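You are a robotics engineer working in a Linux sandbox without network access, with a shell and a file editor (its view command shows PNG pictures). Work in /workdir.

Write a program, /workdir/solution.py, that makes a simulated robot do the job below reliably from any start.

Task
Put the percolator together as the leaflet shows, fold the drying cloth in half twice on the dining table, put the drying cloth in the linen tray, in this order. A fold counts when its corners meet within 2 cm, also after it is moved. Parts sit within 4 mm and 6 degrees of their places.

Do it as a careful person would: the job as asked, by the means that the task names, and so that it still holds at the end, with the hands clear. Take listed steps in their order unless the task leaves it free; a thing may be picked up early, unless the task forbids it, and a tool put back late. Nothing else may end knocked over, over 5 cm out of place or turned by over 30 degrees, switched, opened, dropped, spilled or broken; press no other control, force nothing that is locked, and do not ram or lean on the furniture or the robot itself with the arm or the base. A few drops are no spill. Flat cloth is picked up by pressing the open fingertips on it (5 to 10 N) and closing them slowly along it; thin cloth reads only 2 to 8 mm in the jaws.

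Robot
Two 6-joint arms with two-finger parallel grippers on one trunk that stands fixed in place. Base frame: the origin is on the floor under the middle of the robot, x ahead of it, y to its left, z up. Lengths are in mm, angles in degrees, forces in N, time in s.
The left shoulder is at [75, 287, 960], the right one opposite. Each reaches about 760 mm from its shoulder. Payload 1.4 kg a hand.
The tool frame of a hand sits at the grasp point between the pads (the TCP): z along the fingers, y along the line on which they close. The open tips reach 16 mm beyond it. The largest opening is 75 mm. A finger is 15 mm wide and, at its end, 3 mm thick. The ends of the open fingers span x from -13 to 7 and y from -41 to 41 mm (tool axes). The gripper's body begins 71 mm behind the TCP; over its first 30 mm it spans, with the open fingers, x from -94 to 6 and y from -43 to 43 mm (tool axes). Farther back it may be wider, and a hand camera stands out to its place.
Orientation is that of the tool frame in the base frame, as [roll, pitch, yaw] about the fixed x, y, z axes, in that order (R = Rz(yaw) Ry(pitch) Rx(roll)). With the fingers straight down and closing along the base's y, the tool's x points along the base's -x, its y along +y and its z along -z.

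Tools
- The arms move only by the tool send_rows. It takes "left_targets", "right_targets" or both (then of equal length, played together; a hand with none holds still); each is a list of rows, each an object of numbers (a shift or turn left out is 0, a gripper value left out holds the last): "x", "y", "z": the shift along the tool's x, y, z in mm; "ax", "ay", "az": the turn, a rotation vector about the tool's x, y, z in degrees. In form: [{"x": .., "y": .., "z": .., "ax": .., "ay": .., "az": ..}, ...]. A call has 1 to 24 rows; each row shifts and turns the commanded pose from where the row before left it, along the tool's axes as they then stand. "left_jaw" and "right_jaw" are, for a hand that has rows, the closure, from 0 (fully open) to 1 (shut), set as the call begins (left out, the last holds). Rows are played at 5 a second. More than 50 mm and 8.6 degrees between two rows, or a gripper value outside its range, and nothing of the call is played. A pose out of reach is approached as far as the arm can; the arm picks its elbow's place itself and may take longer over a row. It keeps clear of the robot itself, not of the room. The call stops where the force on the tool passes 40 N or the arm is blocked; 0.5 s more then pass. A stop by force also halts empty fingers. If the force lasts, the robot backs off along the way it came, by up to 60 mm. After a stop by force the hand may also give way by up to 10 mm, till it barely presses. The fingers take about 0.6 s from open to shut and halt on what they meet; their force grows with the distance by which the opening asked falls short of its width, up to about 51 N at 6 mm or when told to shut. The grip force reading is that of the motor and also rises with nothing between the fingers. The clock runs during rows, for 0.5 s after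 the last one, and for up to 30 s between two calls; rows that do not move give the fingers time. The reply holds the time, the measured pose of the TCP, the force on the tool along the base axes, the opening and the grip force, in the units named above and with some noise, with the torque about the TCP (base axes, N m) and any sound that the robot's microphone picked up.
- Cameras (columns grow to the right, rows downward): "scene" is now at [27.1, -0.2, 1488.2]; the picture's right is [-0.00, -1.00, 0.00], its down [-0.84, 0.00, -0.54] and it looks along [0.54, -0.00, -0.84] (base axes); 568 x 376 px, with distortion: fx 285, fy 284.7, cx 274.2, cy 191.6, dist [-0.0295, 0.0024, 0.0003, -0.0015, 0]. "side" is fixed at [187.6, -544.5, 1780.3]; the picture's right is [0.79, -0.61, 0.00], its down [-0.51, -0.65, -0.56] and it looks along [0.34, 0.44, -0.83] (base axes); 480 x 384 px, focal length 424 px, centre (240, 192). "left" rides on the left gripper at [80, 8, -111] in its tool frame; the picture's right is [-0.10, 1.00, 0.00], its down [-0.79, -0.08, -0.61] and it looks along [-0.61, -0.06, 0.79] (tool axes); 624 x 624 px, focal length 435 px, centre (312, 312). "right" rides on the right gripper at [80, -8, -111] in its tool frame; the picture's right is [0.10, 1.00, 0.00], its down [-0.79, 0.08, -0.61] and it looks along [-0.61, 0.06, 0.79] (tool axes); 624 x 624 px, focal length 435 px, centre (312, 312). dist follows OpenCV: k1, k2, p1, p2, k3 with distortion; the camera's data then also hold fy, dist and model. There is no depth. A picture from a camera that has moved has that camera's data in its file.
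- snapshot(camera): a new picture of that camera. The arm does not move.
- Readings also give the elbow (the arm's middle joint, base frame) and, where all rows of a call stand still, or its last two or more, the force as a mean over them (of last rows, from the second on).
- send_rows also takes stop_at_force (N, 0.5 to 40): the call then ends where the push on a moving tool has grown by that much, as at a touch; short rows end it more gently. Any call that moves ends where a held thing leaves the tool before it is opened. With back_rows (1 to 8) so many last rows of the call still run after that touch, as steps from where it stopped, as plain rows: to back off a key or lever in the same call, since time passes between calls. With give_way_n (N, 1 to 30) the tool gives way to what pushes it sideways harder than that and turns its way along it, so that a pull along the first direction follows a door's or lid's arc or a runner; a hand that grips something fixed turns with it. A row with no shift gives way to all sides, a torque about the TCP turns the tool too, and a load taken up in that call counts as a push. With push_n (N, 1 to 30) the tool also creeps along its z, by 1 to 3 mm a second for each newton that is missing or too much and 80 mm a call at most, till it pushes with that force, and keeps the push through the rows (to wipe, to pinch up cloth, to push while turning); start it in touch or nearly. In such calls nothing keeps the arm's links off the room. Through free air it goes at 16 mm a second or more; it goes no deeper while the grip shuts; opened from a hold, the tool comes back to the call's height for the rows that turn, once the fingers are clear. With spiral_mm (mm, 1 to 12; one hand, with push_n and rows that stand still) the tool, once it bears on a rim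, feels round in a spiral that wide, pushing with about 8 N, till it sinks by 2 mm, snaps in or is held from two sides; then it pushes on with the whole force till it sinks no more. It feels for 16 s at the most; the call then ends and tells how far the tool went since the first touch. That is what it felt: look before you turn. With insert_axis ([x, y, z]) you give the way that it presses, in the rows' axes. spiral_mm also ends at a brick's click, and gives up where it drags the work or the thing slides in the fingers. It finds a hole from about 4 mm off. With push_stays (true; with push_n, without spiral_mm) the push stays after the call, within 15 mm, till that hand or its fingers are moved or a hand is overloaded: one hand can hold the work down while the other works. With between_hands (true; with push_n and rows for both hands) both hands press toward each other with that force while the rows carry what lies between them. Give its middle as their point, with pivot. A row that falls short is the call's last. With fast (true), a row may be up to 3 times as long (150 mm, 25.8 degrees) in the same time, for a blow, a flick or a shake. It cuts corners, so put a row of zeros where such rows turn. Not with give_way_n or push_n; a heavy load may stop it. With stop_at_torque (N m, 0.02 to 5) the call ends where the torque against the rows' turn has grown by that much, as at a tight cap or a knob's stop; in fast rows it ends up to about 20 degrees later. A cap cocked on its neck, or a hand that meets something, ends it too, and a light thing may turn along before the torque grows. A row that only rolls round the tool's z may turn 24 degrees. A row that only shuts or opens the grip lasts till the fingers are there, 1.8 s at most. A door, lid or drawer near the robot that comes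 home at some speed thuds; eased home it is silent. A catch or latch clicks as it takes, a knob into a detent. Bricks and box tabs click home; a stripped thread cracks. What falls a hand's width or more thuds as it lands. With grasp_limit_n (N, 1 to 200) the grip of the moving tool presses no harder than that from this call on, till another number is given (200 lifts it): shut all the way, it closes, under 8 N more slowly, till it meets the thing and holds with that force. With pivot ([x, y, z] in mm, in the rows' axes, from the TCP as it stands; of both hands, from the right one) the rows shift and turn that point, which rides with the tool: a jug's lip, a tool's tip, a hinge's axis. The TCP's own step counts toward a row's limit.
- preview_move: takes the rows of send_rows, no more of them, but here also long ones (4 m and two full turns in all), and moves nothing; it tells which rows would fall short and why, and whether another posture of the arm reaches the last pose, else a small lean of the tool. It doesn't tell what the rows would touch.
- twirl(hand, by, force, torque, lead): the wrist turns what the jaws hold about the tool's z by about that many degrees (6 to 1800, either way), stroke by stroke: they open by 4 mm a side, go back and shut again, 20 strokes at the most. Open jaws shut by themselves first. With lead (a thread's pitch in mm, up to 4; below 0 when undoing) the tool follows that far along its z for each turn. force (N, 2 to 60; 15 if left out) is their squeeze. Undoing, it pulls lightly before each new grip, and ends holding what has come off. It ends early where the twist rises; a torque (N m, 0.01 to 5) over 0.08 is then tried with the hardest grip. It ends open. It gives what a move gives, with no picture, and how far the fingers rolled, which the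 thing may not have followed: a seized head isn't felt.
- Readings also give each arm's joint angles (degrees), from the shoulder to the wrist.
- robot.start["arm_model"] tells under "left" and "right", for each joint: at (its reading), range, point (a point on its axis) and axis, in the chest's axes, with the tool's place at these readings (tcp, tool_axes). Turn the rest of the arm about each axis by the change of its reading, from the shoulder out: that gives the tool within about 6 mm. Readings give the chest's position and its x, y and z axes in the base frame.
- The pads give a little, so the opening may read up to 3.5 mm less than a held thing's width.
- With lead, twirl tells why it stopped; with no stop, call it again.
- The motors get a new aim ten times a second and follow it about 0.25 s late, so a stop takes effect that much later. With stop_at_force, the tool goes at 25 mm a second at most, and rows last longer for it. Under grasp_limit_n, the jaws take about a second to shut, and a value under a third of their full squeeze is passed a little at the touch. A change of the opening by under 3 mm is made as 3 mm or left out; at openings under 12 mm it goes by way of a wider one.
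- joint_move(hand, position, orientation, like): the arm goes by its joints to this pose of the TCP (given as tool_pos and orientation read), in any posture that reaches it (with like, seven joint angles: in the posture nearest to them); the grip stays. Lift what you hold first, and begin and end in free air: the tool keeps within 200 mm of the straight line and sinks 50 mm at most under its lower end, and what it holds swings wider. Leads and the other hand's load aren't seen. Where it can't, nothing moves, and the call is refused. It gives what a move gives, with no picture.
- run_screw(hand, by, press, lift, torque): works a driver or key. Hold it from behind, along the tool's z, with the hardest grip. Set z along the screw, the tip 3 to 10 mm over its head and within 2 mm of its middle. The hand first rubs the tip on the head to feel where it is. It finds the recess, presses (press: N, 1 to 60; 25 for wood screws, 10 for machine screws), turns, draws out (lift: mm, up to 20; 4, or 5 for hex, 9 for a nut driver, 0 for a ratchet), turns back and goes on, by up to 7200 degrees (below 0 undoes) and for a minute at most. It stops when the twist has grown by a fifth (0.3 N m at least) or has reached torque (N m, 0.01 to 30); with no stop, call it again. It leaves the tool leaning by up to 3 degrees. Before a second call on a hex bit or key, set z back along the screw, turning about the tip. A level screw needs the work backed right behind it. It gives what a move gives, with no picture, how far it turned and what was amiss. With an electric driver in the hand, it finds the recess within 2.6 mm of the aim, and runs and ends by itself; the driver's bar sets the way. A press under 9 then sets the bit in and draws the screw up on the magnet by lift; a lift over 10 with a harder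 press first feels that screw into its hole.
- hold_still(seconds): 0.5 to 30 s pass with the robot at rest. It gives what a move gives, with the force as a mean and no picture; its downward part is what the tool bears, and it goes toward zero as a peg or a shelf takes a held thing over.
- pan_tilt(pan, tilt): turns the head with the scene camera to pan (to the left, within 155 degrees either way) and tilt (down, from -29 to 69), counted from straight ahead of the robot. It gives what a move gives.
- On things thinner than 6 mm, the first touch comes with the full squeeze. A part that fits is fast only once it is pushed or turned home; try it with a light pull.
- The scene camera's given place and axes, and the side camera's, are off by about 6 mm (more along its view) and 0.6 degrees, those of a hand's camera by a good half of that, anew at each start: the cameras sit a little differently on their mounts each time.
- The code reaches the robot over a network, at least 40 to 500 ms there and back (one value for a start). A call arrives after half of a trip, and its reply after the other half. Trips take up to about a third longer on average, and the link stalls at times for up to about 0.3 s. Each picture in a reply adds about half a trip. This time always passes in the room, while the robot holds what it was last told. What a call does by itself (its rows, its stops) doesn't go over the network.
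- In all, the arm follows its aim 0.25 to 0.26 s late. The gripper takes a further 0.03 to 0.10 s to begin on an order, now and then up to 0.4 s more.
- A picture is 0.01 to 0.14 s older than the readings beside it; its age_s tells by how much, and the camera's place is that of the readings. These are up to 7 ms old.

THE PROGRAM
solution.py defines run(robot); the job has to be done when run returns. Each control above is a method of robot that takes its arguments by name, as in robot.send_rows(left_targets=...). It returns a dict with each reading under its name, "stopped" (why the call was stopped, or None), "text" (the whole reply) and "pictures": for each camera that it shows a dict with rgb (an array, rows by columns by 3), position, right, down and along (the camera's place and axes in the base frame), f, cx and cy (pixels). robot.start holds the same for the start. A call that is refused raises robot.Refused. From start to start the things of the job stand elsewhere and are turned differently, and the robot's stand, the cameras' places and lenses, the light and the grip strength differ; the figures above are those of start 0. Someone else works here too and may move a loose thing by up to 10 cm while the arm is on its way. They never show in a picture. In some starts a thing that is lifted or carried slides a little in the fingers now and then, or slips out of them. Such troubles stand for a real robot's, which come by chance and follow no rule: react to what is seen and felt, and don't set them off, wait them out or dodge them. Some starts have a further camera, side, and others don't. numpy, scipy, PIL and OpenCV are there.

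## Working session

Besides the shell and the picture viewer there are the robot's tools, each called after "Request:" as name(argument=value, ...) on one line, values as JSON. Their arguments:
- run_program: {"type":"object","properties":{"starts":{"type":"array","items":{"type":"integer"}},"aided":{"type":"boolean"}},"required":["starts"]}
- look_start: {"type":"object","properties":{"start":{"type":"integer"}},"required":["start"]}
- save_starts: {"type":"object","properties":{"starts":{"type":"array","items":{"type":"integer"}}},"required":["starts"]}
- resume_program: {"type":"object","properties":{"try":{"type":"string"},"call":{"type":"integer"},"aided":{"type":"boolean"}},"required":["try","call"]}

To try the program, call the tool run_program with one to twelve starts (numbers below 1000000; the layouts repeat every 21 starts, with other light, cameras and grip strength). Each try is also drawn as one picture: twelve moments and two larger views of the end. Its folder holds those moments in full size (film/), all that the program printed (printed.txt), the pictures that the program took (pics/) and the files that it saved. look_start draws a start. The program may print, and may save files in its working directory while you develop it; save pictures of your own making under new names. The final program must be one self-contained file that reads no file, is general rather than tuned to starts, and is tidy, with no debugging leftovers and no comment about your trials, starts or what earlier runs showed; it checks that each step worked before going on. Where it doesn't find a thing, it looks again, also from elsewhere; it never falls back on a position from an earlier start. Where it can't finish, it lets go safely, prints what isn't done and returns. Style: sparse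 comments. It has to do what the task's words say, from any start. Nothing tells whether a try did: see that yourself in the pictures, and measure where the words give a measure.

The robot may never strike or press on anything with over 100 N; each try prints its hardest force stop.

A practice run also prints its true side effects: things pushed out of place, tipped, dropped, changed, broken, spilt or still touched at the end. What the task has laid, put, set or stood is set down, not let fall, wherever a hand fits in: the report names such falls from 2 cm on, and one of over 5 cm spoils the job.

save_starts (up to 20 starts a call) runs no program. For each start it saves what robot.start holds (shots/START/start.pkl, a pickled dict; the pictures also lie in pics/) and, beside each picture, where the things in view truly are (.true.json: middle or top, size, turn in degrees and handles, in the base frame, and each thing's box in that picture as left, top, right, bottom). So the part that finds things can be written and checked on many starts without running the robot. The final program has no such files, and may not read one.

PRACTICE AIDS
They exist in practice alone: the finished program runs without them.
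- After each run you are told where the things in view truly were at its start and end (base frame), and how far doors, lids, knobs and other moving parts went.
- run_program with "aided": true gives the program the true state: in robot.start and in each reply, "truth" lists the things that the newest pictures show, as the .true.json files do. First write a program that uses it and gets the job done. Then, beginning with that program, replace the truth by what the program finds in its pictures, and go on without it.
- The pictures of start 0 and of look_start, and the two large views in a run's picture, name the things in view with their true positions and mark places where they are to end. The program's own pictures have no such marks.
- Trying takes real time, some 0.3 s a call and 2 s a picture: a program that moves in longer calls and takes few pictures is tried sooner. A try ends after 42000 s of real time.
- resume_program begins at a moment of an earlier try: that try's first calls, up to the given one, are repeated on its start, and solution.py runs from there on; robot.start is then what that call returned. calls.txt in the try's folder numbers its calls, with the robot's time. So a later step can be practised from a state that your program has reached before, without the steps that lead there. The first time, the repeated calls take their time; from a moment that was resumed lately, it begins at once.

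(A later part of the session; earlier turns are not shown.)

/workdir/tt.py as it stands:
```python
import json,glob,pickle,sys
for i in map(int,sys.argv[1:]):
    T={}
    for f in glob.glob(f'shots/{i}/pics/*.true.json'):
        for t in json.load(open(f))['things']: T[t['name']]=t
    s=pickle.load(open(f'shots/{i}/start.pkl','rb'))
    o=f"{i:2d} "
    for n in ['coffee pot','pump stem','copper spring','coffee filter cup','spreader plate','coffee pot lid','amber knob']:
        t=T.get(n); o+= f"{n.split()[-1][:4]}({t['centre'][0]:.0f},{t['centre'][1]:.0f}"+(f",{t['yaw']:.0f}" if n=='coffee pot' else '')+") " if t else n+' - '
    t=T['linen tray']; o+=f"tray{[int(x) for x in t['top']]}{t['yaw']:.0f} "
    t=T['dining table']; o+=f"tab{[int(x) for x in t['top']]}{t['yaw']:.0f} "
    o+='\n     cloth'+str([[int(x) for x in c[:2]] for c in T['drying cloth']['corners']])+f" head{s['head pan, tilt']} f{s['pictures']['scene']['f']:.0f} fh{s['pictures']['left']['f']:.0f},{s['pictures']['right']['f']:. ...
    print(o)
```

View /workdir/pics/l.png

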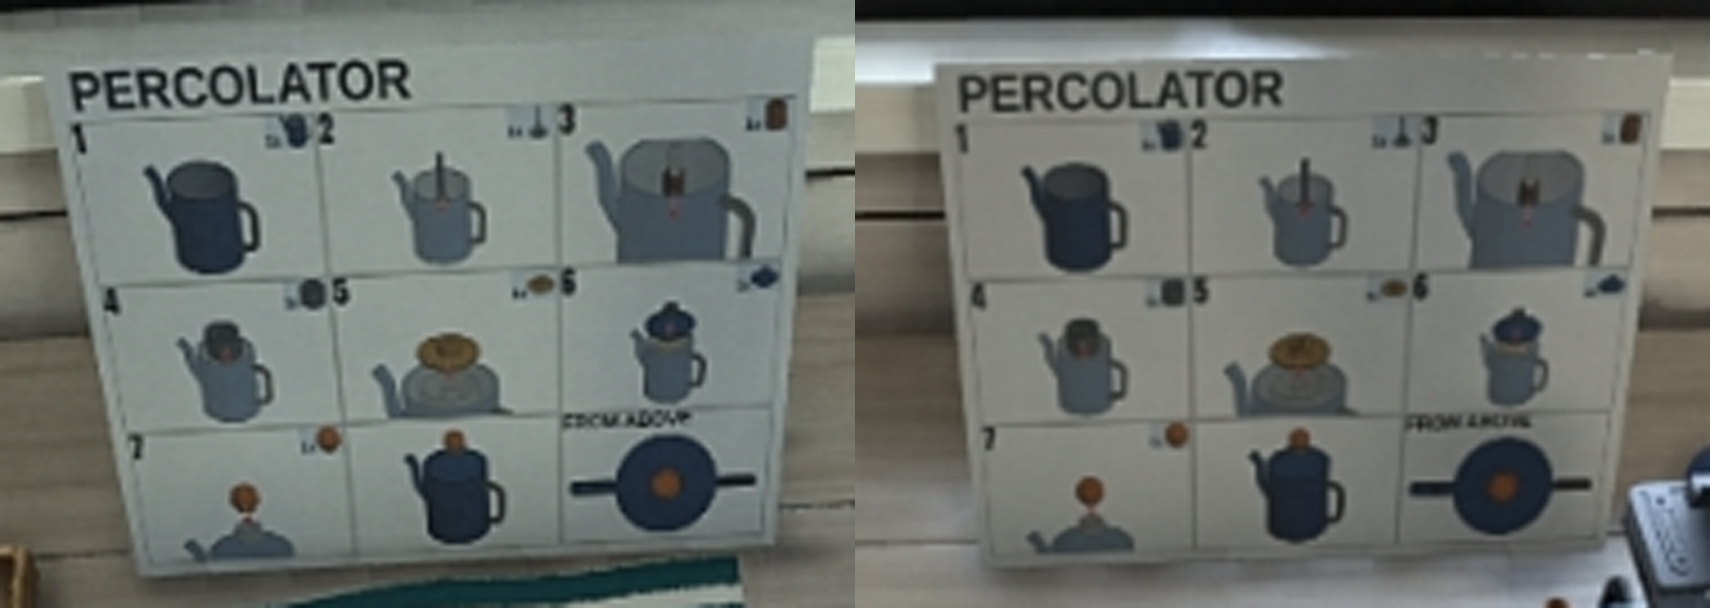

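```bash
cd /workdir; sed -i "s/t=T\['linen tray'\]; o+=f\"tray{\[int(x) for x in t\['top'\]\]}/t=T['linen tray']; o+=f\"tray{[int(x) for x in t.get('top',t.get('centre'))]}/" tt.py; python3 tt.py $(seq 0 19); grep -h -o '{"name": "leaflet"[^}]*}' shots/*/pics/*scene.true.json | head; grep -h -o '{"name": "linen tray"[^}]*}' shots/4/pics/*.true.json
```

```text
 0 pot(544,-252,20) stem(502,-402) spri(732,-223) cup(314,-327) plat(393,-233) lid(647,-412) knob(399,-338) tray[539, 421, 757]-98 tab[571, 30, 750]-90 
     cloth[[359, 247], [339, -155], [619, -165], [641, 237]] head[-0.2, 57.0] f285 fh435,435 [ 2.7100e+01 -2.0000e-01  1.4882e+03] []
 1 pot(507,-254,1) stem(470,-411) spri(635,-153) cup(356,-335) plat(315,-232) lid(706,-316) knob(565,-398) tray[465, 404, 757]-74 tab[571, 30, 750]-90 
     cloth[[309, 239], [295, -163], [576, -169], [591, 233]] head[-1.5, 59.1] f277 fh435,435 [  24.6   -1.9 1485.6] []
 2 pot(456,-267,-1) stem(338,-400) spri(645,-360) cup(234,-426) plat(266,-219) lid(470,-401) knob(236,-337) tray[417, 411, 757]-99 tab[471, 30, 750]-90 
     cloth[[517, 237], [235, 239], [226, -164], [508, -166]] head[-1.1, 61.0] f288 fh435,435 [ 2.2300e+01 -1.3000e+00  1.4832e+03] ['leaflet']
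 3 pot(438,-211,-1) stem(419,-343) spri(367,-132) cup(307,-347) plat(263,-163) lid(620,-271) knob(297,-271) tray[541, 474, 757]-89 tab[521, 80, 750]-90 
     cloth[[567, 287], [285, 289], [276, -114], [558, -116]] head[-1.7, 63.2] f239 fh435,435 [  19.5   -1.9 1480.7] []
 4 pot(443,-278,8) stem(507,-398) spri(290,-318) cup(314,-401) plat(288,-234) lid(664,-326) knob(641,-231) tray[436, 393, 765]-105 tab[521, 30, 750]-90 
     cloth[[595, 243], [314, 239], [315, -164], [595, -158]] head[4.2, 54.1] f274 fh435,435 [  30.2    5.7 1492. ] []
 5 pot(438,-215,-6) stem(495,-369) spri(374,-349) cup(296,-333) plat(278,-228) lid(723,-226) knob(619,-134) tray[425, 466, 757]-83 tab[521, 80, 750]-90 
     cloth[[291, 303], [243, -97], [523, -127], [571, 273]] head[6.4, 62.3] f275 fh435,435 [  20.3    7.5 1481.7] []
 6 pot(487,-236,3) stem(512,-406) spri(496,-329) cup(375,-390) plat(342,-212) lid(645,-381) knob(322,-305) tray[556, 380, 757]-96 tab[571, 30, 750]-90 
     cloth[[617, 237], [335, 239], [326, -164], [608, -166]] head[-1.5, 55.0] f284 fh435,435 [  29.4   -2.  1490.8] []
 7 pot(507,-241,8) stem(419,-374) spri(511,-331) cup(290,-418) plat(337,-225) lid(678,-346) knob(310,-342) tray[513, 429, 757]-82 tab[521, 30, 750]-90 
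     cloth[[567, 237], [285, 239], [276, -164], [558, -166]] head[2.0, 59.8] f316 fh435,435 [  23.9    2.4 1484.8] []
 8 pot(490,-292,0) stem(509,-425) spri(624,-312) cup(337,-428) plat(353,-271) lid(744,-415) knob(342,-354) tray[471, 368, 757]-84 tab[571, -20, 750]-90 
     cloth[[595, 175], [313, 179], [303, -224], [584, -227]] head[-2.8, 59.2] f273 fh435,435 [  24.5   -3.4 1485.4] []
 9 pot(454,-232,1) stem(410,-376) spri(705,-376) cup(659,-264) plat(306,-292) lid(537,-380) knob(322,-377) tray[528, 390, 757]-79 tab[521, 30, 750]-90 
     cloth[[325, 251], [290, -150], [570, -171], [605, 230]] head[-5.8, 63.3] f244 fh435,435 [  19.    -6.6 1480.5] []
10 pot(439,-165,0) stem(533,-307) spri(610,-173) cup(391,-300) plat(302,-123) lid(706,-254) knob(279,-277) tray[520, 511, 757]-93 tab[521, 130, 750]-90 
     cloth[[564, 321], [283, 313], [288, -89], [569, -82]] head[12.4, 60.7] f314 fh435,435 [  21.2   14.8 1483.7] ['leaflet']
11 pot(409,-320,5) stem(387,-435) spri(530,-322) cup(260,-467) plat(255,-256) lid(578,-406) knob(251,-361) tray[441, 362, 765]-91 tab[471, -20, 750]-90 
     cloth[[525, 196], [245, 174], [270, -227], [551, -206]] head[-5.2, 63.6] f299 fh435,435 [  18.7   -5.9 1480.2] []
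12 pot(463,-155,12) stem(478,-303) spri(589,-136) cup(268,-305) plat(301,-109) lid(708,-190) knob(299,-194) tray[474, 523, 757]-96 tab[521, 130, 750]-90 
     cloth[[547, 327], [266, 317], [275, -86], [555, -76]] head[12.8, 61.6] f272 fh435,435 [  19.9   15.  1482.6] ['leaflet']
13 pot(439,-365,0) stem(422,-497) spri(591,-331) cup(297,-524) plat(298,-348) lid(688,-450) knob(305,-447) tray[467, 276, 765]-96 tab[521, -70, 750]-90 
     cloth[[304, 122], [284, -280], [564, -290], [586, 112]] head[-10.8, 61.7] f249 fh435,435 [  20.3  -12.7 1482.5] []
14 pot(443,-269,-1) stem(530,-390) spri(561,-259) cup(286,-436) plat(286,-257) lid(667,-417) knob(390,-364) tray[466, 351, 765]-82 tab[521, -20, 750]-90 
     cloth[[283, 206], [253, -195], [533, -213], [564, 189]] head[-1.0, 60.2] f310 fh435,435 [ 2.3300e+01 -1.2000e+00  1.4843e+03] []
15 pot(435,-353,12) stem(692,-374) spri(301,-282) cup(345,-510) plat(282,-351) lid(573,-501) knob(295,-421) tray[491, 305, 765]-108 tab[521, -70, 750]-90 
     cloth[[596, 142], [314, 140], [312, -263], [593, -261]] head[-6.5, 61.9] f273 fh435,435 [  20.7   -7.6 1482.2] []
16 pot(496,-295,9) stem(468,-444) spri(665,-277) cup(365,-463) plat(346,-265) lid(767,-355) knob(342,-349) tray[510, 322, 765]-92 tab[571, -20, 750]-90 
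     cloth[[626, 186], [346, 160], [378, -241], [657, -215]] head[-4.8, 58.5] f310 fh435,435 [  25.1   -6.  1486.3] []
17 pot(499,-245,0) stem(492,-393) spri(652,-221) cup(367,-369) plat(362,-236) lid(634,-376) knob(335,-303) tray[508, 390, 757]-96 tab[571, 30, 750]-90 
     cloth[[620, 252], [339, 240], [350, -162], [631, -151]] head[-6.3, 62.5] f250 fh435,435 [  20.1   -7.2 1481.6] []
18 pot(437,-325,0) stem(499,-453) spri(386,-228) cup(295,-472) plat(260,-292) lid(645,-385) knob(284,-394) tray[509, 374, 757]-81 tab[521, -20, 750]-90 
     cloth[[320, 196], [299, -206], [580, -217], [602, 185]] head[-2.9, 61.4] f256 fh435,435 [  21.7   -3.4 1482.7] []
19 pot(526,-344,17) stem(431,-492) spri(631,-187) cup(322,-528) plat(339,-305) lid(626,-494) knob(329,-422) tray[527, 277, 765]-95 tab[571, -70, 750]-90 
     cloth[[590, 139], [309, 127], [320, -275], [601, -264]] head[-9.0, 57.5] f265 fh435,435 [  25.6  -11.3 1487.5] []
{"name": "leaflet", "centre": [693.0, 163.0, 883.0], "size": [420.0, 193.0, 265.0], "yaw": -86.0, "tilt": 0, "foot_top_z": [750.0, 1015.0], "box": [196, 18, 364, 148]}
{"name": "leaflet", "centre": [696.0, 147.0, 883.0], "size": [420.0, 193.0, 265.0], "yaw": -85.0, "tilt": 0, "foot_top_z": [750.0, 1015.0], "box": [217, 34, 363, 146]}
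{"name": "leaflet", "centre": [666.0, 38.0, 883.0], "size": [420.0, 193.0, 265.0], "yaw": -87.0, "tilt": 0, "foot_top_z": [750.0, 1015.0], "box": [167, 45, 329, 159]}
{"name": "linen tray", "top": [436.0, 393.0, 757.0], "size": [194.0, 254.0], "yaw": -105.0}
{"name": "linen tray", "centre": [436.0, 393.0, 765.0], "size": [210.0, 270.0, 30.0], "yaw": -105.0, "tilt": 0, "foot_top_z": [750.0, 780.0], "box": [500, 114, 624, 395]}
{"name": "linen tray", "top": [436.0, 393.0, 757.0], "size": [194.0, 254.0], "yaw": -105.0}
{"name": "linen tray", "centre": [436.0, 393.0, 765.0], "size": [210.0, 270.0, 30.0], "yaw": -105.0, "tilt": 0, "foot_top_z": [750.0, 780.0]}
{"name": "linen tray", "top": [436.0, 393.0, 757.0], "size": [194.0, 254.0], "yaw": -105.0}
{"name": "linen tray", "centre": [436.0, 393.0, 765.0], "size": [210.0, 270.0, 30.0], "yaw": -105.0, "tilt": 0, "foot_top_z": [750.0, 780.0], "box": [104, 180, 212, 266]}
{"name": "linen tray", "top": [436.0, 393.0, 757.0], "size": [194.0, 254.0], "yaw": -105.0}
{"name": "linen tray", "centre": [436.0, 393.0, 765.0], "size": [210.0, 270.0, 30.0], "yaw": -105.0, "tilt": 0, "foot_top_z": [750.0, 780.0], "box": [233, 107, 338, 165]}
```

Request:
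save_starts(starts=[20,21,22,23,24,25,26,27,28,29,30,31,32,33,34,35,36,37,38,39])

```text
shots/20: start.pkl, pics/000_scene.true.json, pics/000_right.true.json, pics/000_left.true.json, pics/000_side.true.json
shots/21: start.pkl, pics/000_scene.true.json, pics/000_right.true.json, pics/000_left.true.json, pics/000_side.true.json
shots/22: start.pkl, pics/000_scene.true.json, pics/000_right.true.json, pics/000_left.true.json, pics/000_side.true.json
shots/23: start.pkl, pics/000_scene.true.json, pics/000_right.true.json, pics/000_left.true.json, pics/000_side.true.json
shots/24: start.pkl, pics/000_scene.true.json, pics/000_right.true.json, pics/000_left.true.json, pics/000_side.true.json
shots/25: start.pkl, pics/000_scene.true.json, pics/000_right.true.json, pics/000_left.true.json, pics/000_side.true.json
shots/26: start.pkl, pics/000_scene.true.json, pics/000_right.true.json, pics/000_left.true.json, pics/000_side.true.json
shots/27: start.pkl, pics/000_scene.true.json, pics/000_right.true.json, pics/000_left.true.json, pics/000_side.true.json
shots/28: start.pkl, pics/000_scene.true.json, pics/000_right.true.json, pics/000_left.true.json, pics/000_side.true.json
shots/29: start.pkl, pics/000_scene.true.json, pics/000_right.true.json, pics/000_left.true.json, pics/000_side.true.json
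shots/30: start.pkl, pics/000_scene.true.json, pics/000_right.true.json, pics/000_left.true.json, pics/000_side.true.json
shots/31: start.pkl, pics/000_scene.true.json, pics/000_right.true.json, pics/000_left.true.json, pics/000_side.true.json
shots/32: start.pkl, pics/000_scene.true.json, pics/000_right.true.json, pics/000_left.true.json, pics/000_side.true.json
shots/33: start.pkl, pics/000_scene.true.json, pics/000_right.true.json, pics/000_left.true.json, pics/000_side.true.json
shots/34: start.pkl, pics/000_scene.true.json, pics/000_right.true.json, pics/000_left.true.json, pics/000_side.true.json
shots/35: start.pkl, pics/000_scene.true.json, pics/000_right.true.json, pics/000_left.true.json, pics/000_side.true.json
shots/36: start.pkl, pics/000_scene.true.json, pics/000_right.true.json, pics/000_left.true.json, pics/000_side.true.json
shots/37: start.pkl, pics/000_scene.true.json, pics/000_right.true.json, pics/000_left.true.json, pics/000_side.true.json
shots/38: start.pkl, pics/000_scene.true.json, pics/000_right.true.json, pics/000_left.true.json, pics/000_side.true.json
shots/39: start.pkl, pics/000_scene.true.json, pics/000_right.true.json, pics/000_left.true.json, pics/000_side.true.json
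```

```bash
cd /workdir; python3 tt.py 20 21 22 23 | cut -c1-250; python3 - <<'E'
import pickle,numpy as np
np.set_printoptions(suppress=True,precision=2,linewidth=160)
for i in range(0,24):
    s=pickle.load(open(f'/workdir/shots/{i}/start.pkl','rb'))
    print(i,s['left_tool_pos'],s['right_tool_pos'],s['right_orientation'],s['chest position'],s['pictures']['scene']['rgb'].shape,s['pictures']['left']['rgb'].shape, s['pictures']['scene'].get('dist'), 'dist' in s['pictures']['left'])
E
```

```text
20 pot(496,-326,2) stem(479,-459) spri(572,-228) cup(353,-439) plat(340,-262) lid(723,-344) knob(336,-357) tray[539, 365, 765]-66 tab[571, -20, 750]-90 
     cloth[[617, 187], [335, 189], [326, -214], [608, -216]] head[-2.5, 58.0] f288 fh435,435 [  25.9   -3.2 1486.9] []
21 pot(544,-252,20) stem(502,-402) spri(732,-223) cup(314,-327) plat(393,-233) lid(647,-412) knob(399,-338) tray[539, 421, 757]-98 tab[571, 30, 750]-90 
     cloth[[359, 247], [339, -155], [619, -165], [641, 237]] head[-4.5, 54.8] f250 fh435,435 [  29.4   -6.  1491.1] []
22 pot(507,-254,1) stem(470,-411) spri(635,-153) cup(356,-335) plat(315,-232) lid(706,-316) knob(565,-398) tray[465, 404, 757]-74 tab[571, 30, 750]-90 
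     cloth[[309, 239], [295, -163], [576, -169], [591, 233]] head[1.5, 55.5] f284 fh435,435 [  28.8    2.  1490.2] []
23 pot(456,-267,-1) stem(338,-400) spri(645,-360) cup(234,-426) plat(266,-219) lid(470,-401) knob(236,-337) tray[417, 411, 757]-99 tab[471, 30, 750]-90 
     cloth[[517, 237], [235, 239], [226, -164], [508, -166]] head[-0.2, 61.3] f317 fh435,435 [ 2.1900e+01 -3.0000e-01  1.4829e+03] ['leaflet']
0 [259.0, 87.3, 1009.3] [232.6, -493.4, 1007.7] [-179.3, 0.0, -180.0] [-0.0, 0.2, 960.2] (376, 568, 3) (624, 624, 3) [-0.03  0.    0.   -0.    0.  ] False
1 [258.1, 86.6, 1009.7] [232.5, -498.5, 1009.5] [-179.3, 0.0, -180.0] [0.0, -0.1, 959.9] (376, 568, 3) (624, 624, 3) [-0.03  0.    0.   -0.    0.  ] False
2 [271.2, 35.3, 1010.0] [216.1, -509.9, 1008.7] [-179.3, -0.1, 179.9] [0.1, 0.1, 960.0] (376, 568, 3) (624, 624, 3) [-0.03  0.    0.   -0.    0.  ] False
3 [256.0, 96.7, 1009.3] [250.5, -476.8, 1007.8] [-179.3, -0.1, 180.0] [-0.1, -0.0, 959.9] (376, 568, 3) (624, 624, 3) [-0.03  0.    0.   -0.    0.  ] False
4 [262.1, 72.5, 1009.6] [222.8, -501.2, 1007.5] [-179.2, 0.0, 179.9] [-0.0, 0.0, 960.0] (376, 568, 3) (624, 624, 3) [-0.03  0.    0.   -0.    0.  ] False
5 [260.8, 78.3, 1009.7] [243.4, -483.2, 1007.6] [-179.4, -0.1, 179.7] [-0.0, -0.1, 960.0] (376, 568, 3) (624, 624, 3) [-0.03  0.    0.   -0.    0.  ] False
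6 [264.2, 66.1, 1009.9] [225.3, -497.3, 1010.1] [-179.3, -0.1, 179.7] [-0.0, 0.1, 960.1] (376, 568, 3) (624, 624, 3) [-0.03  0.    0.   -0.    0.  ] False
7 [261.9, 74.6, 1009.6] [224.9, -504.7, 1008.5] [-179.2, -0.2, 179.9] [0.0, 0.0, 960.1] (376, 568, 3) (624, 624, 3) [-0.03  0.    0.   -0.    0.  ] False
8 [269.5, 37.7, 1009.0] [210.3, -512.8, 1009.0] [-179.3, -0.2, 179.9] [0.1, -0.1, 960.1] (376, 568, 3) (624, 624, 3) [-0.03  0.    0.   -0.    0.  ] False
9 [270.7, 32.6, 1009.5] [216.8, -504.9, 1008.5] [-179.3, 0.0, 180.0] [-0.0, -0.0, 960.0] (376, 568, 3) (624, 624, 3) [-0.03  0.    0.   -0.    0.  ] False
10 [308.2, 128.0, 1009.6] [261.5, -460.3, 1005.8] [-179.1, 0.0, 180.0] [-0.1, -0.2, 959.9] (376, 568, 3) (624, 624, 3) [-0.03  0.    0.   -0.    0.  ] False
11 [306.5, 300.2, 1009.4] [195.1, -526.0, 1008.5] [-179.5, 0.0, 179.9] [-0.0, 0.2, 960.0] (376, 568, 3) (624, 624, 3) [-0.03  0.    0.   -0.    0.  ] False
12 [296.1, 149.9, 1009.2] [269.2, -451.4, 1007.2] [-179.3, 0.1, -179.9] [0.2, 0.3, 960.1] (376, 568, 3) (624, 624, 3) [-0.03  0.    0.   -0.    0.  ] False
13 [305.7, 298.9, 1009.0] [174.2, -531.5, 1009.7] [-179.3, -0.1, 179.9] [-0.0, 0.0, 959.9] (376, 568, 3) (624, 624, 3) [-0.03  0.    0.   -0.    0.  ] False
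14 [306.3, 300.7, 1009.5] [300.7, -255.6, 1009.2] [179.9, 0.0, 179.8] [0.1, 0.1, 959.8] (376, 568, 3) (624, 624, 3) [-0.03  0.    0.   -0.    0.  ] False
15 [307.5, 300.3, 1009.5] [174.3, -533.2, 1008.8] [-179.3, -0.2, -180.0] [0.4, -0.0, 960.1] (376, 568, 3) (624, 624, 3) [-0.03  0.    0.   -0.    0.  ] False
16 [267.3, 57.4, 1009.8] [212.1, -513.9, 1008.6] [-179.3, 0.0, 179.9] [0.0, 0.0, 960.0] (376, 568, 3) (624, 624, 3) [-0.03  0.    0.   -0.    0.  ] False
17 [270.0, 39.8, 1009.8] [230.6, -493.9, 1009.6] [-179.2, -0.2, -180.0] [0.1, 0.1, 960.1] (376, 568, 3) (624, 624, 3) [-0.03  0.    0.   -0.    0.  ] False
18 [272.2, 34.8, 1009.6] [294.9, -261.5, 1009.4] [179.9, -0.1, 179.9] [-0.0, 0.1, 960.0] (376, 568, 3) (624, 624, 3) [-0.03  0.    0.   -0.    0.  ] False
19 [271.5, 14.6, 1008.4] [275.7, -282.1, 1008.9] [179.8, 0.0, 179.9] [-0.1, -0.2, 959.9] (376, 568, 3) (624, 624, 3) [-0.03  0.    0.   -0.    0.  ] False
20 [306.5, 299.0, 1009.5] [213.0, -515.9, 1009.0] [-179.5, 0.1, 180.0] [-0.1, 0.1, 959.9] (376, 568, 3) (624, 624, 3) [-0.03  0.    0.   -0.    0.  ] False
21 [268.7, 49.8, 1009.5] [234.3, -497.3, 1008.2] [-179.4, 0.1, -180.0] [-0.1, 0.0, 959.9] (376, 568, 3) (624, 624, 3) [-0.03  0.    0.   -0.    0.  ] False
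22 [261.5, 78.9, 1009.5] [230.6, -494.1, 1008.4] [-179.3, -0.1, 180.0] [0.0, -0.0, 960.0] (376, 568, 3) (624, 624, 3) [-0.03  0.    0.   -0.    0.  ] False
23 [271.1, 24.8, 1010.2] [295.8, -260.0, 1009.1] [179.8, -0.2, 179.9] [-0.1, 0.1, 960.0] (376, 568, 3) (624, 624, 3) [-0.03  0.    0.   -0.    0.  ] False
```

```bash
cd /workdir; mkdir -p dev; cat > dev/kin.py <<'E'
import numpy as np, pickle
from scipy.spatial.transform import Rotation as Rot
np.set_printoptions(suppress=True,precision=2,linewidth=170)
class Kin:
    def __init__(s,m,chest):
        k=[0,1,3,4,5,6]
        s.at=np.array(m['at'])[k]; s.rng=np.array(m['range'])[k]
        s.pt=np.array(m['point'])[k]+chest; s.ax=np.array(m['axis'])[k]
        s.ax/=np.linalg.norm(s.ax,axis=1)[:,None]
        s.p=np.array(m['tcp'])+chest
        s.R=Rot.from_matrix(np.array(m['tool_axes']).T).as_matrix()
    def fk(s,q):
        R=np.eye(3);t=np.zeros(3);A=[];P=[]
        for i in range(6):
            A.append(R@s.ax[i]);P.append(R@s.pt[i]+t)
            r=Rot.from_rotvec(s.ax[i]*np.radians(q[i]-s.at[i])).as_matrix()
            t=t+R@(s.pt[i]-r@s.pt[i]);R=R@r
        return R@s.p+t,R@s.R,np.array(A),np.array(P)
    def ik(s,p,R,q=None):
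        q=np.array([s.at[0]*0,45,90,45,90,0.]) if q is None else np.array(q,float)
        for _ in range(60):
            p0,R0,A,P=s.fk(q)
            e=np.r_[p-p0,200*Rot.from_matrix(R@R0.T).as_rotvec()]
            if np.linalg.norm(e)<.05:break
            J=np.vstack([np.cross(A,p0-P).T,200*A.T])
            d=np.degrees(np.linalg.solve(J.T@J+25*np.eye(6),J.T@e))
            q=np.clip(q+d*min(1,15/abs(d).max()),s.rng[:,0],s.rng[:,1])
        return q,np.linalg.norm(e)
if __name__=='__main__':
    s=pickle.load(open('/workdir/shots/0/start.pkl','rb'))
    K=Kin(s['arm_model']['right'],np.array(s['chest position']))
    D=np.diag([-1.,1,-1])
    for z in (760,900,1000,1050):
        print('z',z)
        for x in (150,230,300,400,500,600,650,700,740,770):
            print(x,end=' ')
            for y in (-520,-300,-130,50):
                q,e=K.ik(np.array([x,y,z]),D)
                print(np.round(q).astype(int),round(e),end=' | ')
            print()
E
python3 dev/kin.py
```

```text
z 760
150 [-59  21 138  21  90 -59] 0 | [  0   0 167  14  90   0] 0 | [ 52  14 148  17  90  52] 0 | [ 69  39 106  35  90  69] 0 | 
230 [-46  28 125  26  90 -46] 0 | [  0  14 149  17  90   0] 0 | [ 38  23 134  23  90  38] 0 | [59 45 95 40 90 59] 0 | 
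300 [-38  36 111  33  90 -38] 0 | [  0  25 132  24  90   0] 0 | [ 31  32 119  29  90  31] 0 | [51 52 80 48 90 51] 0 | 
400 [-30  51  83  46  90 -30] 0 | [  0  40 103  36  90   0] 0 | [24 46 92 42 90 24] 0 | [42 72 42 67 90 42] 0 | 
500 [-24  80  26  75  90 -24] 0 | [ 0 60 65 55 90  0] 0 | [19 69 47 64 90 19] 0 | [36 88  8 81 90 36] 55 | 
600 [-21  92   2  82  90 -21] 74 | [ 0 91  2 84 90  0] 41 | [16 92  2 83 90 16] 61 | [31 92  2 80 90 31] 123 | 
650 [-19  92   2  80  90 -19] 115 | [ 0 92  2 82 90  0] 83 | [15 92  2 81 90 15] 102 | [28 92  2 79 90 29] 162 | 
700 [-17  92   2  79  90 -18] 157 | [ 0 92  2 80 90  0] 126 | [14 92  2 79 90 14] 144 | [26 92  2 78 90 27] 202 | 
740 [-16  92   2  78  90 -17] 191 | [ 0 92  2 79 90  0] 162 | [13 92  2 78 90 13] 179 | [24 92  2 77 90 25] 236 | 
770 [-15  92   2  77  90 -16] 218 | [ 0 92  2 78 90  0] 189 | [12 92  2 78 90 12] 206 | [23 92  2 77 90 24] 261 | 
z 900
150 [-59   0 123  57  90 -59] 0 | [  0 -30 145  65  90   0] 0 | [ 52  -9 132  58  90  52] 0 | [69 25 93 62 90 69] 0 | 
230 [-46  10 112  58  90 -46] 0 | [  0 -10 132  58  90   0] 0 | [ 38   3 120  57  90  38] 0 | [59 32 81 66 90 59] 0 | 
300 [-38  21  98  61  90 -38] 0 | [  0   6 117  57  90   0] 0 | [ 31  15 106  59  90  31] 0 | [51 43 64 73 90 51] 0 | 
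400 [-30  40  68  72  90 -30] 0 | [ 0 27 90 63 90  0] 0 | [24 35 77 68 90 24] 0 | [42 66 21 84 90 42] 57 | 
500 [-24  76   2  88  90 -25] 43 | [ 0 54 44 82 90  0] 0 | [19 75  2 88 90 19] 33 | [36 76  6 88 90 36] 62 | 
600 [-20  78   2  88  90 -21] 81 | [ 0 77  2 88 90  0] 52 | [16 78  2 88 90 16] 68 | [30 80  2 88 90 31] 134 | 
650 [-19  79   2  88  90 -19] 125 | [ 0 79  2 88 90  0] 90 | [15 79  2 88 90 15] 111 | [28 81  2 88 90 28] 178 | 
700 [-17  81   2  88  90 -18] 172 | [ 0 80  2 88 90  0] 138 | [13 80  2 88 90 14] 158 | [26 82  2 87 90 26] 218 | 
740 [-16  81   2  87  90 -16] 208 | [ 0 81  2 88 90  0] 178 | [13 81  2 88 90 13] 196 | [24 82  2 85 91 25] 250 | 
770 [-15  82   2  86  90 -16] 234 | [ 0 81  2 87 90  0] 205 | [12 82  2 86 90 12] 222 | [23 83  2 84 91 23] 275 | 
z 1000
150 [-59  -3 103  80  90 -59] 0 | [  0 -30 122  88  90   0] 1 | [ 52 -12 111  81  90  52] 0 | [69 24 72 85 90 69] 0 | 
230 [-46   8  92  80  90 -46] 0 | [  0 -13 111  81  90   0] 0 | [ 38   0 100  80  90  38] 0 | [59 33 57 88 90 59] 11 | 
300 [-38  20  77  83  90 -38] 0 | [ 0  3 97 80 90  0] 0 | [31 13 85 81 90 31] 0 | [51 52 21 88 90 51] 122 | 
400 [-30  48  30  88  90 -30] 77 | [ 0 26 68 86 90  0] 0 | [24 37 51 88 90 24] 22 | [42 57 17 83 90 43] 102 | 
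500 [-24  64   5  88  90 -25] 81 | [ 0 61  5 88 90  0] 98 | [19 63  5 88 90 19] 87 | [35 67  5 88 90 36] 88 | 
600 [-20  69   2  88  90 -21] 104 | [ 0 67  2 88 90  0] 84 | [16 69  2 88 90 16] 94 | [30 72  2 88 91 30] 148 | 
650 [-18  71   2  88  89 -19] 140 | [ 0 70  2 88 90  0] 111 | [15 71  2 88 90 15] 128 | [27 73  2 88 91 28] 189 | 
700 [-17  73   2  88  89 -17] 184 | [ 0 72  2 88 90  0] 152 | [13 73  2 88 90 13] 171 | [25 75  2 88 91 26] 232 | 
740 [-16  74   2  88  89 -16] 221 | [ 0 73  2 88 90  0] 189 | [12 74  2 88 90 13] 208 | [24 76  2 88 91 24] 268 | 
770 [-15  75   2  88  89 -15] 249 | [ 0 74  2 88 90  0] 218 | [12 75  2 88 90 12] 237 | [23 76  2 88 91 23] 295 | 
z 1050
150 [-59  -1  90  88  90 -59] 19 | [  0 -27 107  88  90   0] 62 | [ 52 -10  97  88  90  52] 25 | [69 28 52 88 90 69] 66 | 
230 [-46  10  78  88  90 -46] 25 | [  0 -10  98  88  90   0] 26 | [38  2 86 88 90 38] 20 | [59 40 25 88 90 59] 176 | 
300 [-38  23  59  88  90 -38] 51 | [ 0  5 84 88 90  0] 21 | [31 16 70 88 90 31] 33 | [51 53  5 88 90 51] 132 | 
400 [-30  46  17  87  90 -30] 171 | [ 0 32 45 88 90  0] 84 | [24 44 19 88 90 24] 184 | [42 52 17 83 90 43] 116 | 
500 [-24  59   5  88  90 -25] 97 | [ 0 55  6 88 90  0] 115 | [19 58  5 88 90 19] 103 | [35 63  5 88 91 35] 107 | 
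600 [-20  65   2  88  89 -20] 121 | [ 0 63  2 88 90  0] 104 | [16 65  2 88 90 16] 113 | [30 68  2 88 91 30] 163 | 
650 [-18  68   2  88  89 -19] 156 | [ 0 66  2 88 90  0] 128 | [14 67  2 88 91 15] 144 | [27 70  2 88 91 28] 202 | 
700 [-17  70   2  88  89 -17] 197 | [ 0 68  2 88 90  0] 166 | [13 69  2 88 91 13] 184 | [25 71  2 88 91 25] 243 | 
740 [-16  71   2  88  89 -16] 233 | [ 0 70  2 88 90  0] 202 | [12 71  2 88 91 12] 220 | [23 73  2 88 91 24] 278 | 
770 [-15  72   2  88  89 -15] 260 | [ 0 71  2 88 90  0] 230 | [12 72  2 88 91 12] 248 | [22 73  2 88 91 23] 305 | 
```

```bash
cd /workdir; cat > dev/base0.py <<'E'
import numpy as np, pickle, cv2, time
from scipy.spatial.transform import Rotation as Rot
np.set_printoptions(suppress=True,precision=2,linewidth=170)
def pose_R(yaw,pitch,spin=0):
    return Rot.from_euler('z',yaw,degrees=True).as_matrix()@Rot.from_euler('y',-pitch,degrees=True).as_matrix()@np.diag([-1.,1,-1])@Rot.from_euler('z',spin,degrees=True).as_matrix()
class B:
    def __init__(s,robot):
        s.r=robot; s.last=robot.start; s.n=0; s.log=[]
        s.cmd={h:s.pose(h) for h in('left','right')}
    def pose(s,h):
        return np.array(s.last[h+'_tool_pos']),Rot.from_euler('xyz',s.last[h+'_orientation'],degrees=True).as_matrix()
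    def go(s,h,p,R,step=40,**kw):
        p0,R0=s.cmd[h]; p=np.array(p,float)
        rv=Rot.from_matrix(R0.T@R).as_rotvec()
        n=int(max(1,np.ceil(np.linalg.norm(p-p0)/step),np.ceil(np.degrees(np.linalg.norm(rv))/8)))
        rows=[]
        for i in range(n):
            Ri=R0@Rot.from_rotvec(rv*i/n).as_matrix()
            d=Ri.T@(p-p0)/n; a=np.degrees(rv)/n
            rows.append(dict(x=d[0],y=d[1],z=d[2],ax=a[0],ay=a[1],az=a[2]))
        for i in range(0,n,24):
            s.last=s.r.send_rows(**{h+'_targets':rows[i:i+24]},**kw)
        s.cmd[h]=(p,R)
        m=s.pose(h)
        print(h,'to',p,'err',m[0]-p,np.degrees(Rot.from_matrix(m[1]@R.T).as_rotvec()),'F',s.last[h+'_ft_force'],s.last['stopped'],'q',s.last[h+'_joint angles'],'t',s.last['time'],list(s.last['pictures']))
        return s.last
    def snap(s,c,tag=''):
        r=s.r.snapshot(camera=c)
        d=dict(r); d['tag']=tag; d['state']={k:v for k,v in s.last.items() if k!='pictures'}
        pickle.dump(d,open(f's{s.n:03d}_{c}.pkl','wb')); s.n+=1
        return r
E
cat > dev/e1.py <<'E'
def run(robot):
    b=B(robot)
    b.go('left',[250,420,1000],pose_R(30,0))
    print(b.last['text'])
    r=b.snap('scene'); print(r.keys()); print(r['text'])
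    for p,yaw,pit in [((230,-400,950),0,0),((260,-330,850),0,0),((300,-330,830),0,0),((340,-250,830),0,0),((380,-240,810),0,0),((380,-330,830),0,0),((380,-340,950),0,0),((460,-400,930),0,10),((500,-260,950),0,15),((540,-255,920),0,10),((540,-255,960),0,30),((620,-410,930),-10,30),((650,-330,930),0,35),((700,-230,930),0,40)]:
        b.go('right',p,pose_R(yaw,pit))
        b.snap('right')
    print(robot.preview_move(right_targets=[dict(z=50),dict(z=200)])['text'])
E
cat dev/base0.py dev/e1.py > solution.py
```

```text
(no output)
```

Request:
run_program(starts=[0], aided=true)

```text
start 0: the program ran to its end; ended at 32 s after 31 calls; force stops 0; side effects: none; picture: runs/003_start0/film.png
truly, at the start (base frame, mm): coffee pot middle [544.0, -252.0, 807.0], turned 20.0 degrees; pump stem middle [502.0, -402.0, 815.0], turned -65.0 degrees; copper spring middle [732.0, -223.0, 760.0], turned 150.0 degrees; coffee filter cup middle [314.0, -327.0, 770.0], turned -10.0 degrees; spreader plate middle [393.0, -233.0, 757.0], turned -92.0 degrees; coffee pot lid middle [647.0, -412.0, 773.0], turned -112.0 degrees; amber knob middle [399.0, -338.0, 765.0], turned 63.0 degrees; drying cloth middle [493.0, 45.0, 751.0], its own corners [[339.0, -155.0, 751.0], [619.0, -165.0, 751.0], [641.0, 237.0, 751.0], [359.0, 247.0, 751.0]], 100% lying open; dining table top [571.0, 30.0, 750.0], turned -90.0 degrees; linen tray top [539.0, 421.0, 757.0], turned -98.0 degrees
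truly, at the end (base frame, mm): coffee pot middle [545.0, -252.0, 807.0], turned 21.0 degrees; pump stem middle [502.0, -402.0, 815.0], turned -65.0 degrees; copper spring middle [732.0, -223.0, 760.0], turned 150.0 degrees; coffee filter cup middle [314.0, -327.0, 770.0], turned -10.0 degrees; spreader plate middle [393.0, -233.0, 757.0], turned -92.0 degrees; coffee pot lid middle [647.0, -412.0, 773.0], turned -112.0 degrees; amber knob middle [399.0, -338.0, 765.0], turned 63.0 degrees; drying cloth middle [493.0, 45.0, 751.0], its own corners [[339.0, -155.0, 751.0], [619.0, -165.0, 751.0], [641.0, 237.0, 751.0], [359.0, 247.0, 751.0]], 100% lying open; dining table top [571.0, 30.0, 750.0], turned -90.0 degrees; linen tray top [539.0, 421.0, 757.0], turned -98.0 degrees; leaflet middle [771.0, 33.0, 883.0], turned -88.0 degrees; linen tray middle [539.0, 421.0, 765.0], turned -98.0 degrees
ght_elbow: [88.1, -325.0, 1223.0]
left joints allow a turn about the tool's z of: [120.0, -130.0]
chest position: [-0.0, 0.2, 960.2]
chest axes: [[1.0, 0.0, 0.0], [0.0, 1.0, 0.0], [0.0, 0.0, 1.0]]
head pan, tilt: [-0.2, 57.0]
dict_keys(['stopped', 'text', 'taken', 'truth', 'pictures'])
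taken
right to [ 230. -400.  950.] err [ 1.  -1.7  1.5] [-0.2  0.  -0. ] F [0.9, -0.1, 0.5] None q [-25.2, -7.2, 0.0, 117.8, 69.3, 90.2, -25.3] t 4.6 []
right to [ 260. -330.  850.] err [ 2.1 -0.3  0.4] [ 0.  -0.5 -0. ] F [0.3, -0.7, 0.6] None q [-7.0, 2.5, 0.0, 133.0, 44.0, 90.0, -7.1] t 6.8 []
right to [ 300. -330.  830.] err [-0.2  0.9 -1.1] [ 0.1 -0.1 -0.1] F [-0.5, -0.2, 0.4] None q [-5.9, 13.2, 0.0, 126.4, 40.3, 89.9, -5.9] t 8.5 []
right to [ 340. -250.  830.] err [-1.7  1.7 -0.1] [ 0.3 -0.2  0. ] F [-2.0, -0.4, -0.2] None q [9.0, 20.8, 0.0, 115.8, 43.2, 89.8, 9.0] t 10.5 []
right to [ 380. -240.  810.] err [-0.6  1.1  1. ] [ 0.2 -0.4 -0.1] F [-2.6, -1.1, 0.7] None q [9.5, 30.6, 0.0, 105.8, 43.3, 89.9, 9.5] t 12.2 []
right to [ 380. -330.  830.] err [-2.2 -0.1 -2. ] [ 0.   0.3 -0.2] F [-0.1, -0.5, -0.7] None q [-4.8, 28.3, 0.0, 105.1, 47.0, 90.0, -4.5] t 14.2 []
right to [ 380. -340.  950.] err [-1.6 -0.1 -3.5] [-0.1  0.3 -0.2] F [-1.5, 0.9, -0.3] None q [-6.3, 20.9, 0.0, 87.4, 71.9, 90.1, -6.1] t 16.4 []
right to [ 460. -400.  930.] err [-1.5  1.   0.4] [-0.3   0.2  -0.25] F [-1.6, 0.7, -0.7] None q [-13.3, 32.2, 0.0, 73.5, 64.7, 88.1, -12.9] t 18.4 []
right to [ 500. -260.  950.] err [0.  0.2 0.5] [0.29 0.   0.28] F [-1.6, -1.8, -0.9] None q [5.1, 34.8, 0.0, 65.1, 65.2, 91.0, 4.8] t 20.6 []
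right to [ 540. -255.  920.] err [ 0.6  1.4 -1.7] [-0.2  -0.    0.07] F [-4.1, -0.4, -1.5] None q [5.4, 55.7, 0.0, 35.7, 78.6, 91.1, 5.2] t 22.5 []
right to [ 540. -255.  960.] err [ 0.8  1.4 -1.2] [-0.09  0.2  -0.05] F [1.9, -0.9, 0.5] None q [6.1, 29.5, 0.0, 74.4, 46.4, 93.1, 5.2] t 24.8 []
right to [ 620. -410.  930.] err [-0.6 -1.5  1.7] [-0.05 -0.3  -0.2 ] F [-4.3, 0.0, -0.8] None q [-11.3, 57.2, 0.0, 33.1, 59.4, 89.5, -1.0] t 27.2 []
right to [ 650. -330.  930.] err [-1.2 -0.4 -2.2] [-0.08  0.3  -0.16] F [5.8, 0.1, 1.1] None q [-3.2, 56.7, 0.0, 36.6, 52.0, 88.3, -2.6] t 29.3 []
right to [ 700. -230.  930.] err [-29.7 -53.5   0.3] [-0.09  2.8   0.24] F [1.2, -0.4, 0.6] None q [1.7, 66.4, 0.0, 18.2, 58.1, 91.0, 1.1] t 31.3 []
right hand would fall short: row 1, 2 (row 1: the arm is stretched; short by 41.0 mm and 0.0 degrees; no clear posture reaches the last pose from here)
```

```bash
cd /workdir; ls runs/003_start0 runs/003_start0/pics | head -60; cat runs/003_start0/calls.txt | head -5; head -30 runs/003_start0/printed.txt | cut -c1-200; cat > dev/mont.py <<'E'
import sys,cv2,numpy as np
def mont(ims,out,cols=3,w=None,labels=None):
    ims=[cv2.imread(i) if isinstance(i,str) else i for i in ims]
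    if w: ims=[cv2.resize(i,(w,int(i.shape[0]*w/i.shape[1])),interpolation=cv2.INTER_AREA if w<i.shape[1] else cv2.INTER_CUBIC) for i in ims]
    H=max(i.shape[0] for i in ims);W=max(i.shape[1] for i in ims)
    rows=(len(ims)+cols-1)//cols
    M=np.zeros((rows*H,cols*W,3),np.uint8)
    for k,i in enumerate(ims):
        i=i.copy()
        cv2.putText(i,str(labels[k] if labels else k),(4,18),0,.55,(0,255,255),2)
        M[k//cols*H:k//cols*H+i.shape[0],k%cols*W:k%cols*W+i.shape[1]]=i
    cv2.imwrite(out,M)
if __name__=='__main__':
    f=sys.argv[3:]
    mont(f,'/workdir/pics/m.png',int(sys.argv[1]),int(sys.argv[2]),[x.split('/')[-1][:-4] for x in f])
E
python3 dev/mont.py 3 624 $(ls runs/003_start0/pics/*right.png | sed -n '3,8p')
```

```text
runs/003_start0:
calls.txt
film
film.png
pics
printed.txt
s000_scene.pkl
s001_right.pkl
s002_right.pkl
s003_right.pkl
s004_right.pkl
s005_right.pkl
s006_right.pkl
s007_right.pkl
s008_right.pkl
s009_right.pkl
s010_right.pkl
s011_right.pkl
s012_right.pkl
s013_right.pkl
s014_right.pkl
solution.py

runs/003_start0/pics:
000_left.json
000_left.png
000_right.json
000_right.png
000_scene.json
000_scene.png
000_side.json
000_side.png
002_scene.json
002_scene.png
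004_right.json
004_right.png
006_right.json
006_right.png
009_right.json
009_right.png
011_right.json
011_right.png
013_right.json
013_right.png
016_right.json
016_right.png
018_right.json
018_right.png
020_right.json
020_right.png
023_right.json
023_right.png
025_right.json
025_right.png
027_right.json
027_right.png
030_right.json
030_right.png
032_right.json
032_right.png
1 2.5 s send_rows
2 2.9 s snapshot
3 4.6 s send_rows
4 4.9 s snapshot
5 6.8 s send_rows
left to [ 250.  420. 1000.] err [-4.1 -2.8 -1.1] [-0.14  0.04  0.2 ] F [-1.0, -0.3, -0.9] None q [-31.9, -1.6, 0.0, 101.9, 79.8, 90.0, -1.7] t 2.5 []
time: 2.5
left_tool_pos: [245.9, 417.2, 998.9]
left_orientation: [-179.9, -0.1, -149.8]
left_ft_force: [-1.0, -0.3, -0.9]
left_moment: [0.03, -0.02, -0.01]
left_gripper_width: 75.0
left_grip_force: 0.1
left_joint angles: [-31.9, -1.6, 0.0, 101.9, 79.8, 90.0, -1.7]
left_elbow: [71.0, 307.0, 1223.9]
right_tool_pos: [232.7, -493.5, 1007.7]
right_orientation: [-179.2, 0.0, -180.0]
right_ft_force: [0.5, 0.8, 0.3]
right_moment: [-0.01, 0.03, -0.01]
right_gripper_width: 75.0
right_grip_force: 0.0
right_joint angles: [-41.4, 3.7, 0.0, 94.4, 81.3, 90.6, -41.4]
right_elbow: [88.1, -325.0, 1223.0]
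left joints allow a turn about the tool's z of: [120.0, -130.0]
chest position: [-0.0, 0.2, 960.2]
chest axes: [[1.0, 0.0, 0.0], [0.0, 1.0, 0.0], [0.0, 0.0, 1.0]]
head pan, tilt: [-0.2, 57.0]
dict_keys(['stopped', 'text', 'taken', 'truth', 'pictures'])
taken
right to [ 230. -400.  950.] err [ 1.  -1.7  1.5] [-0.2  0.  -0. ] F [0.9, -0.1, 0.5] None q [-25.2, -7.2, 0.0, 117.8, 69.3, 90.2, -25.3] t 4.6 []
right to [ 260. -330.  850.] err [ 2.1 -0.3  0.4] [ 0.  -0.5 -0. ] F [0.3, -0.7, 0.6] None q [-7.0, 2.5, 0.0, 133.0, 44.0, 90.0, -7.1] t 6.8 []
right to [ 300. -330.  830.] err [-0.2  0.9 -1.1] [ 0.1 -0.1 -0.1] F [-0.5, -0.2, 0.4] None q [-5.9, 13.2, 0.0, 126.4, 40.3, 89.9, -5.9] t 8.5 []
right to [ 340. -250.  830.] err [-1.7  1.7 -0.1] [ 0.3 -0.2  0. ] F [-2.0, -0.4, -0.2] None q [9.0, 20.8, 0.0, 115.8, 43.2, 89.8, 9.0] t 10.5 []
right to [ 380. -240.  810.] err [-0.6  1.1  1. ] [ 0.2 -0.4 -0.1] F [-2.6, -1.1, 0.7] None q [9.5, 30.6, 0.0, 105.8, 43.3, 89.9, 9.5] t 12.2 []
right to [ 380. -330.  830.] err [-2.2 -0.1 -2. ] [ 0.   0.3 -0.2] F [-0.1, -0.5, -0.7] None q [-4.8, 28.3, 0.0, 105.1, 47.0, 90.0, -4.5] t 14.2 []
```

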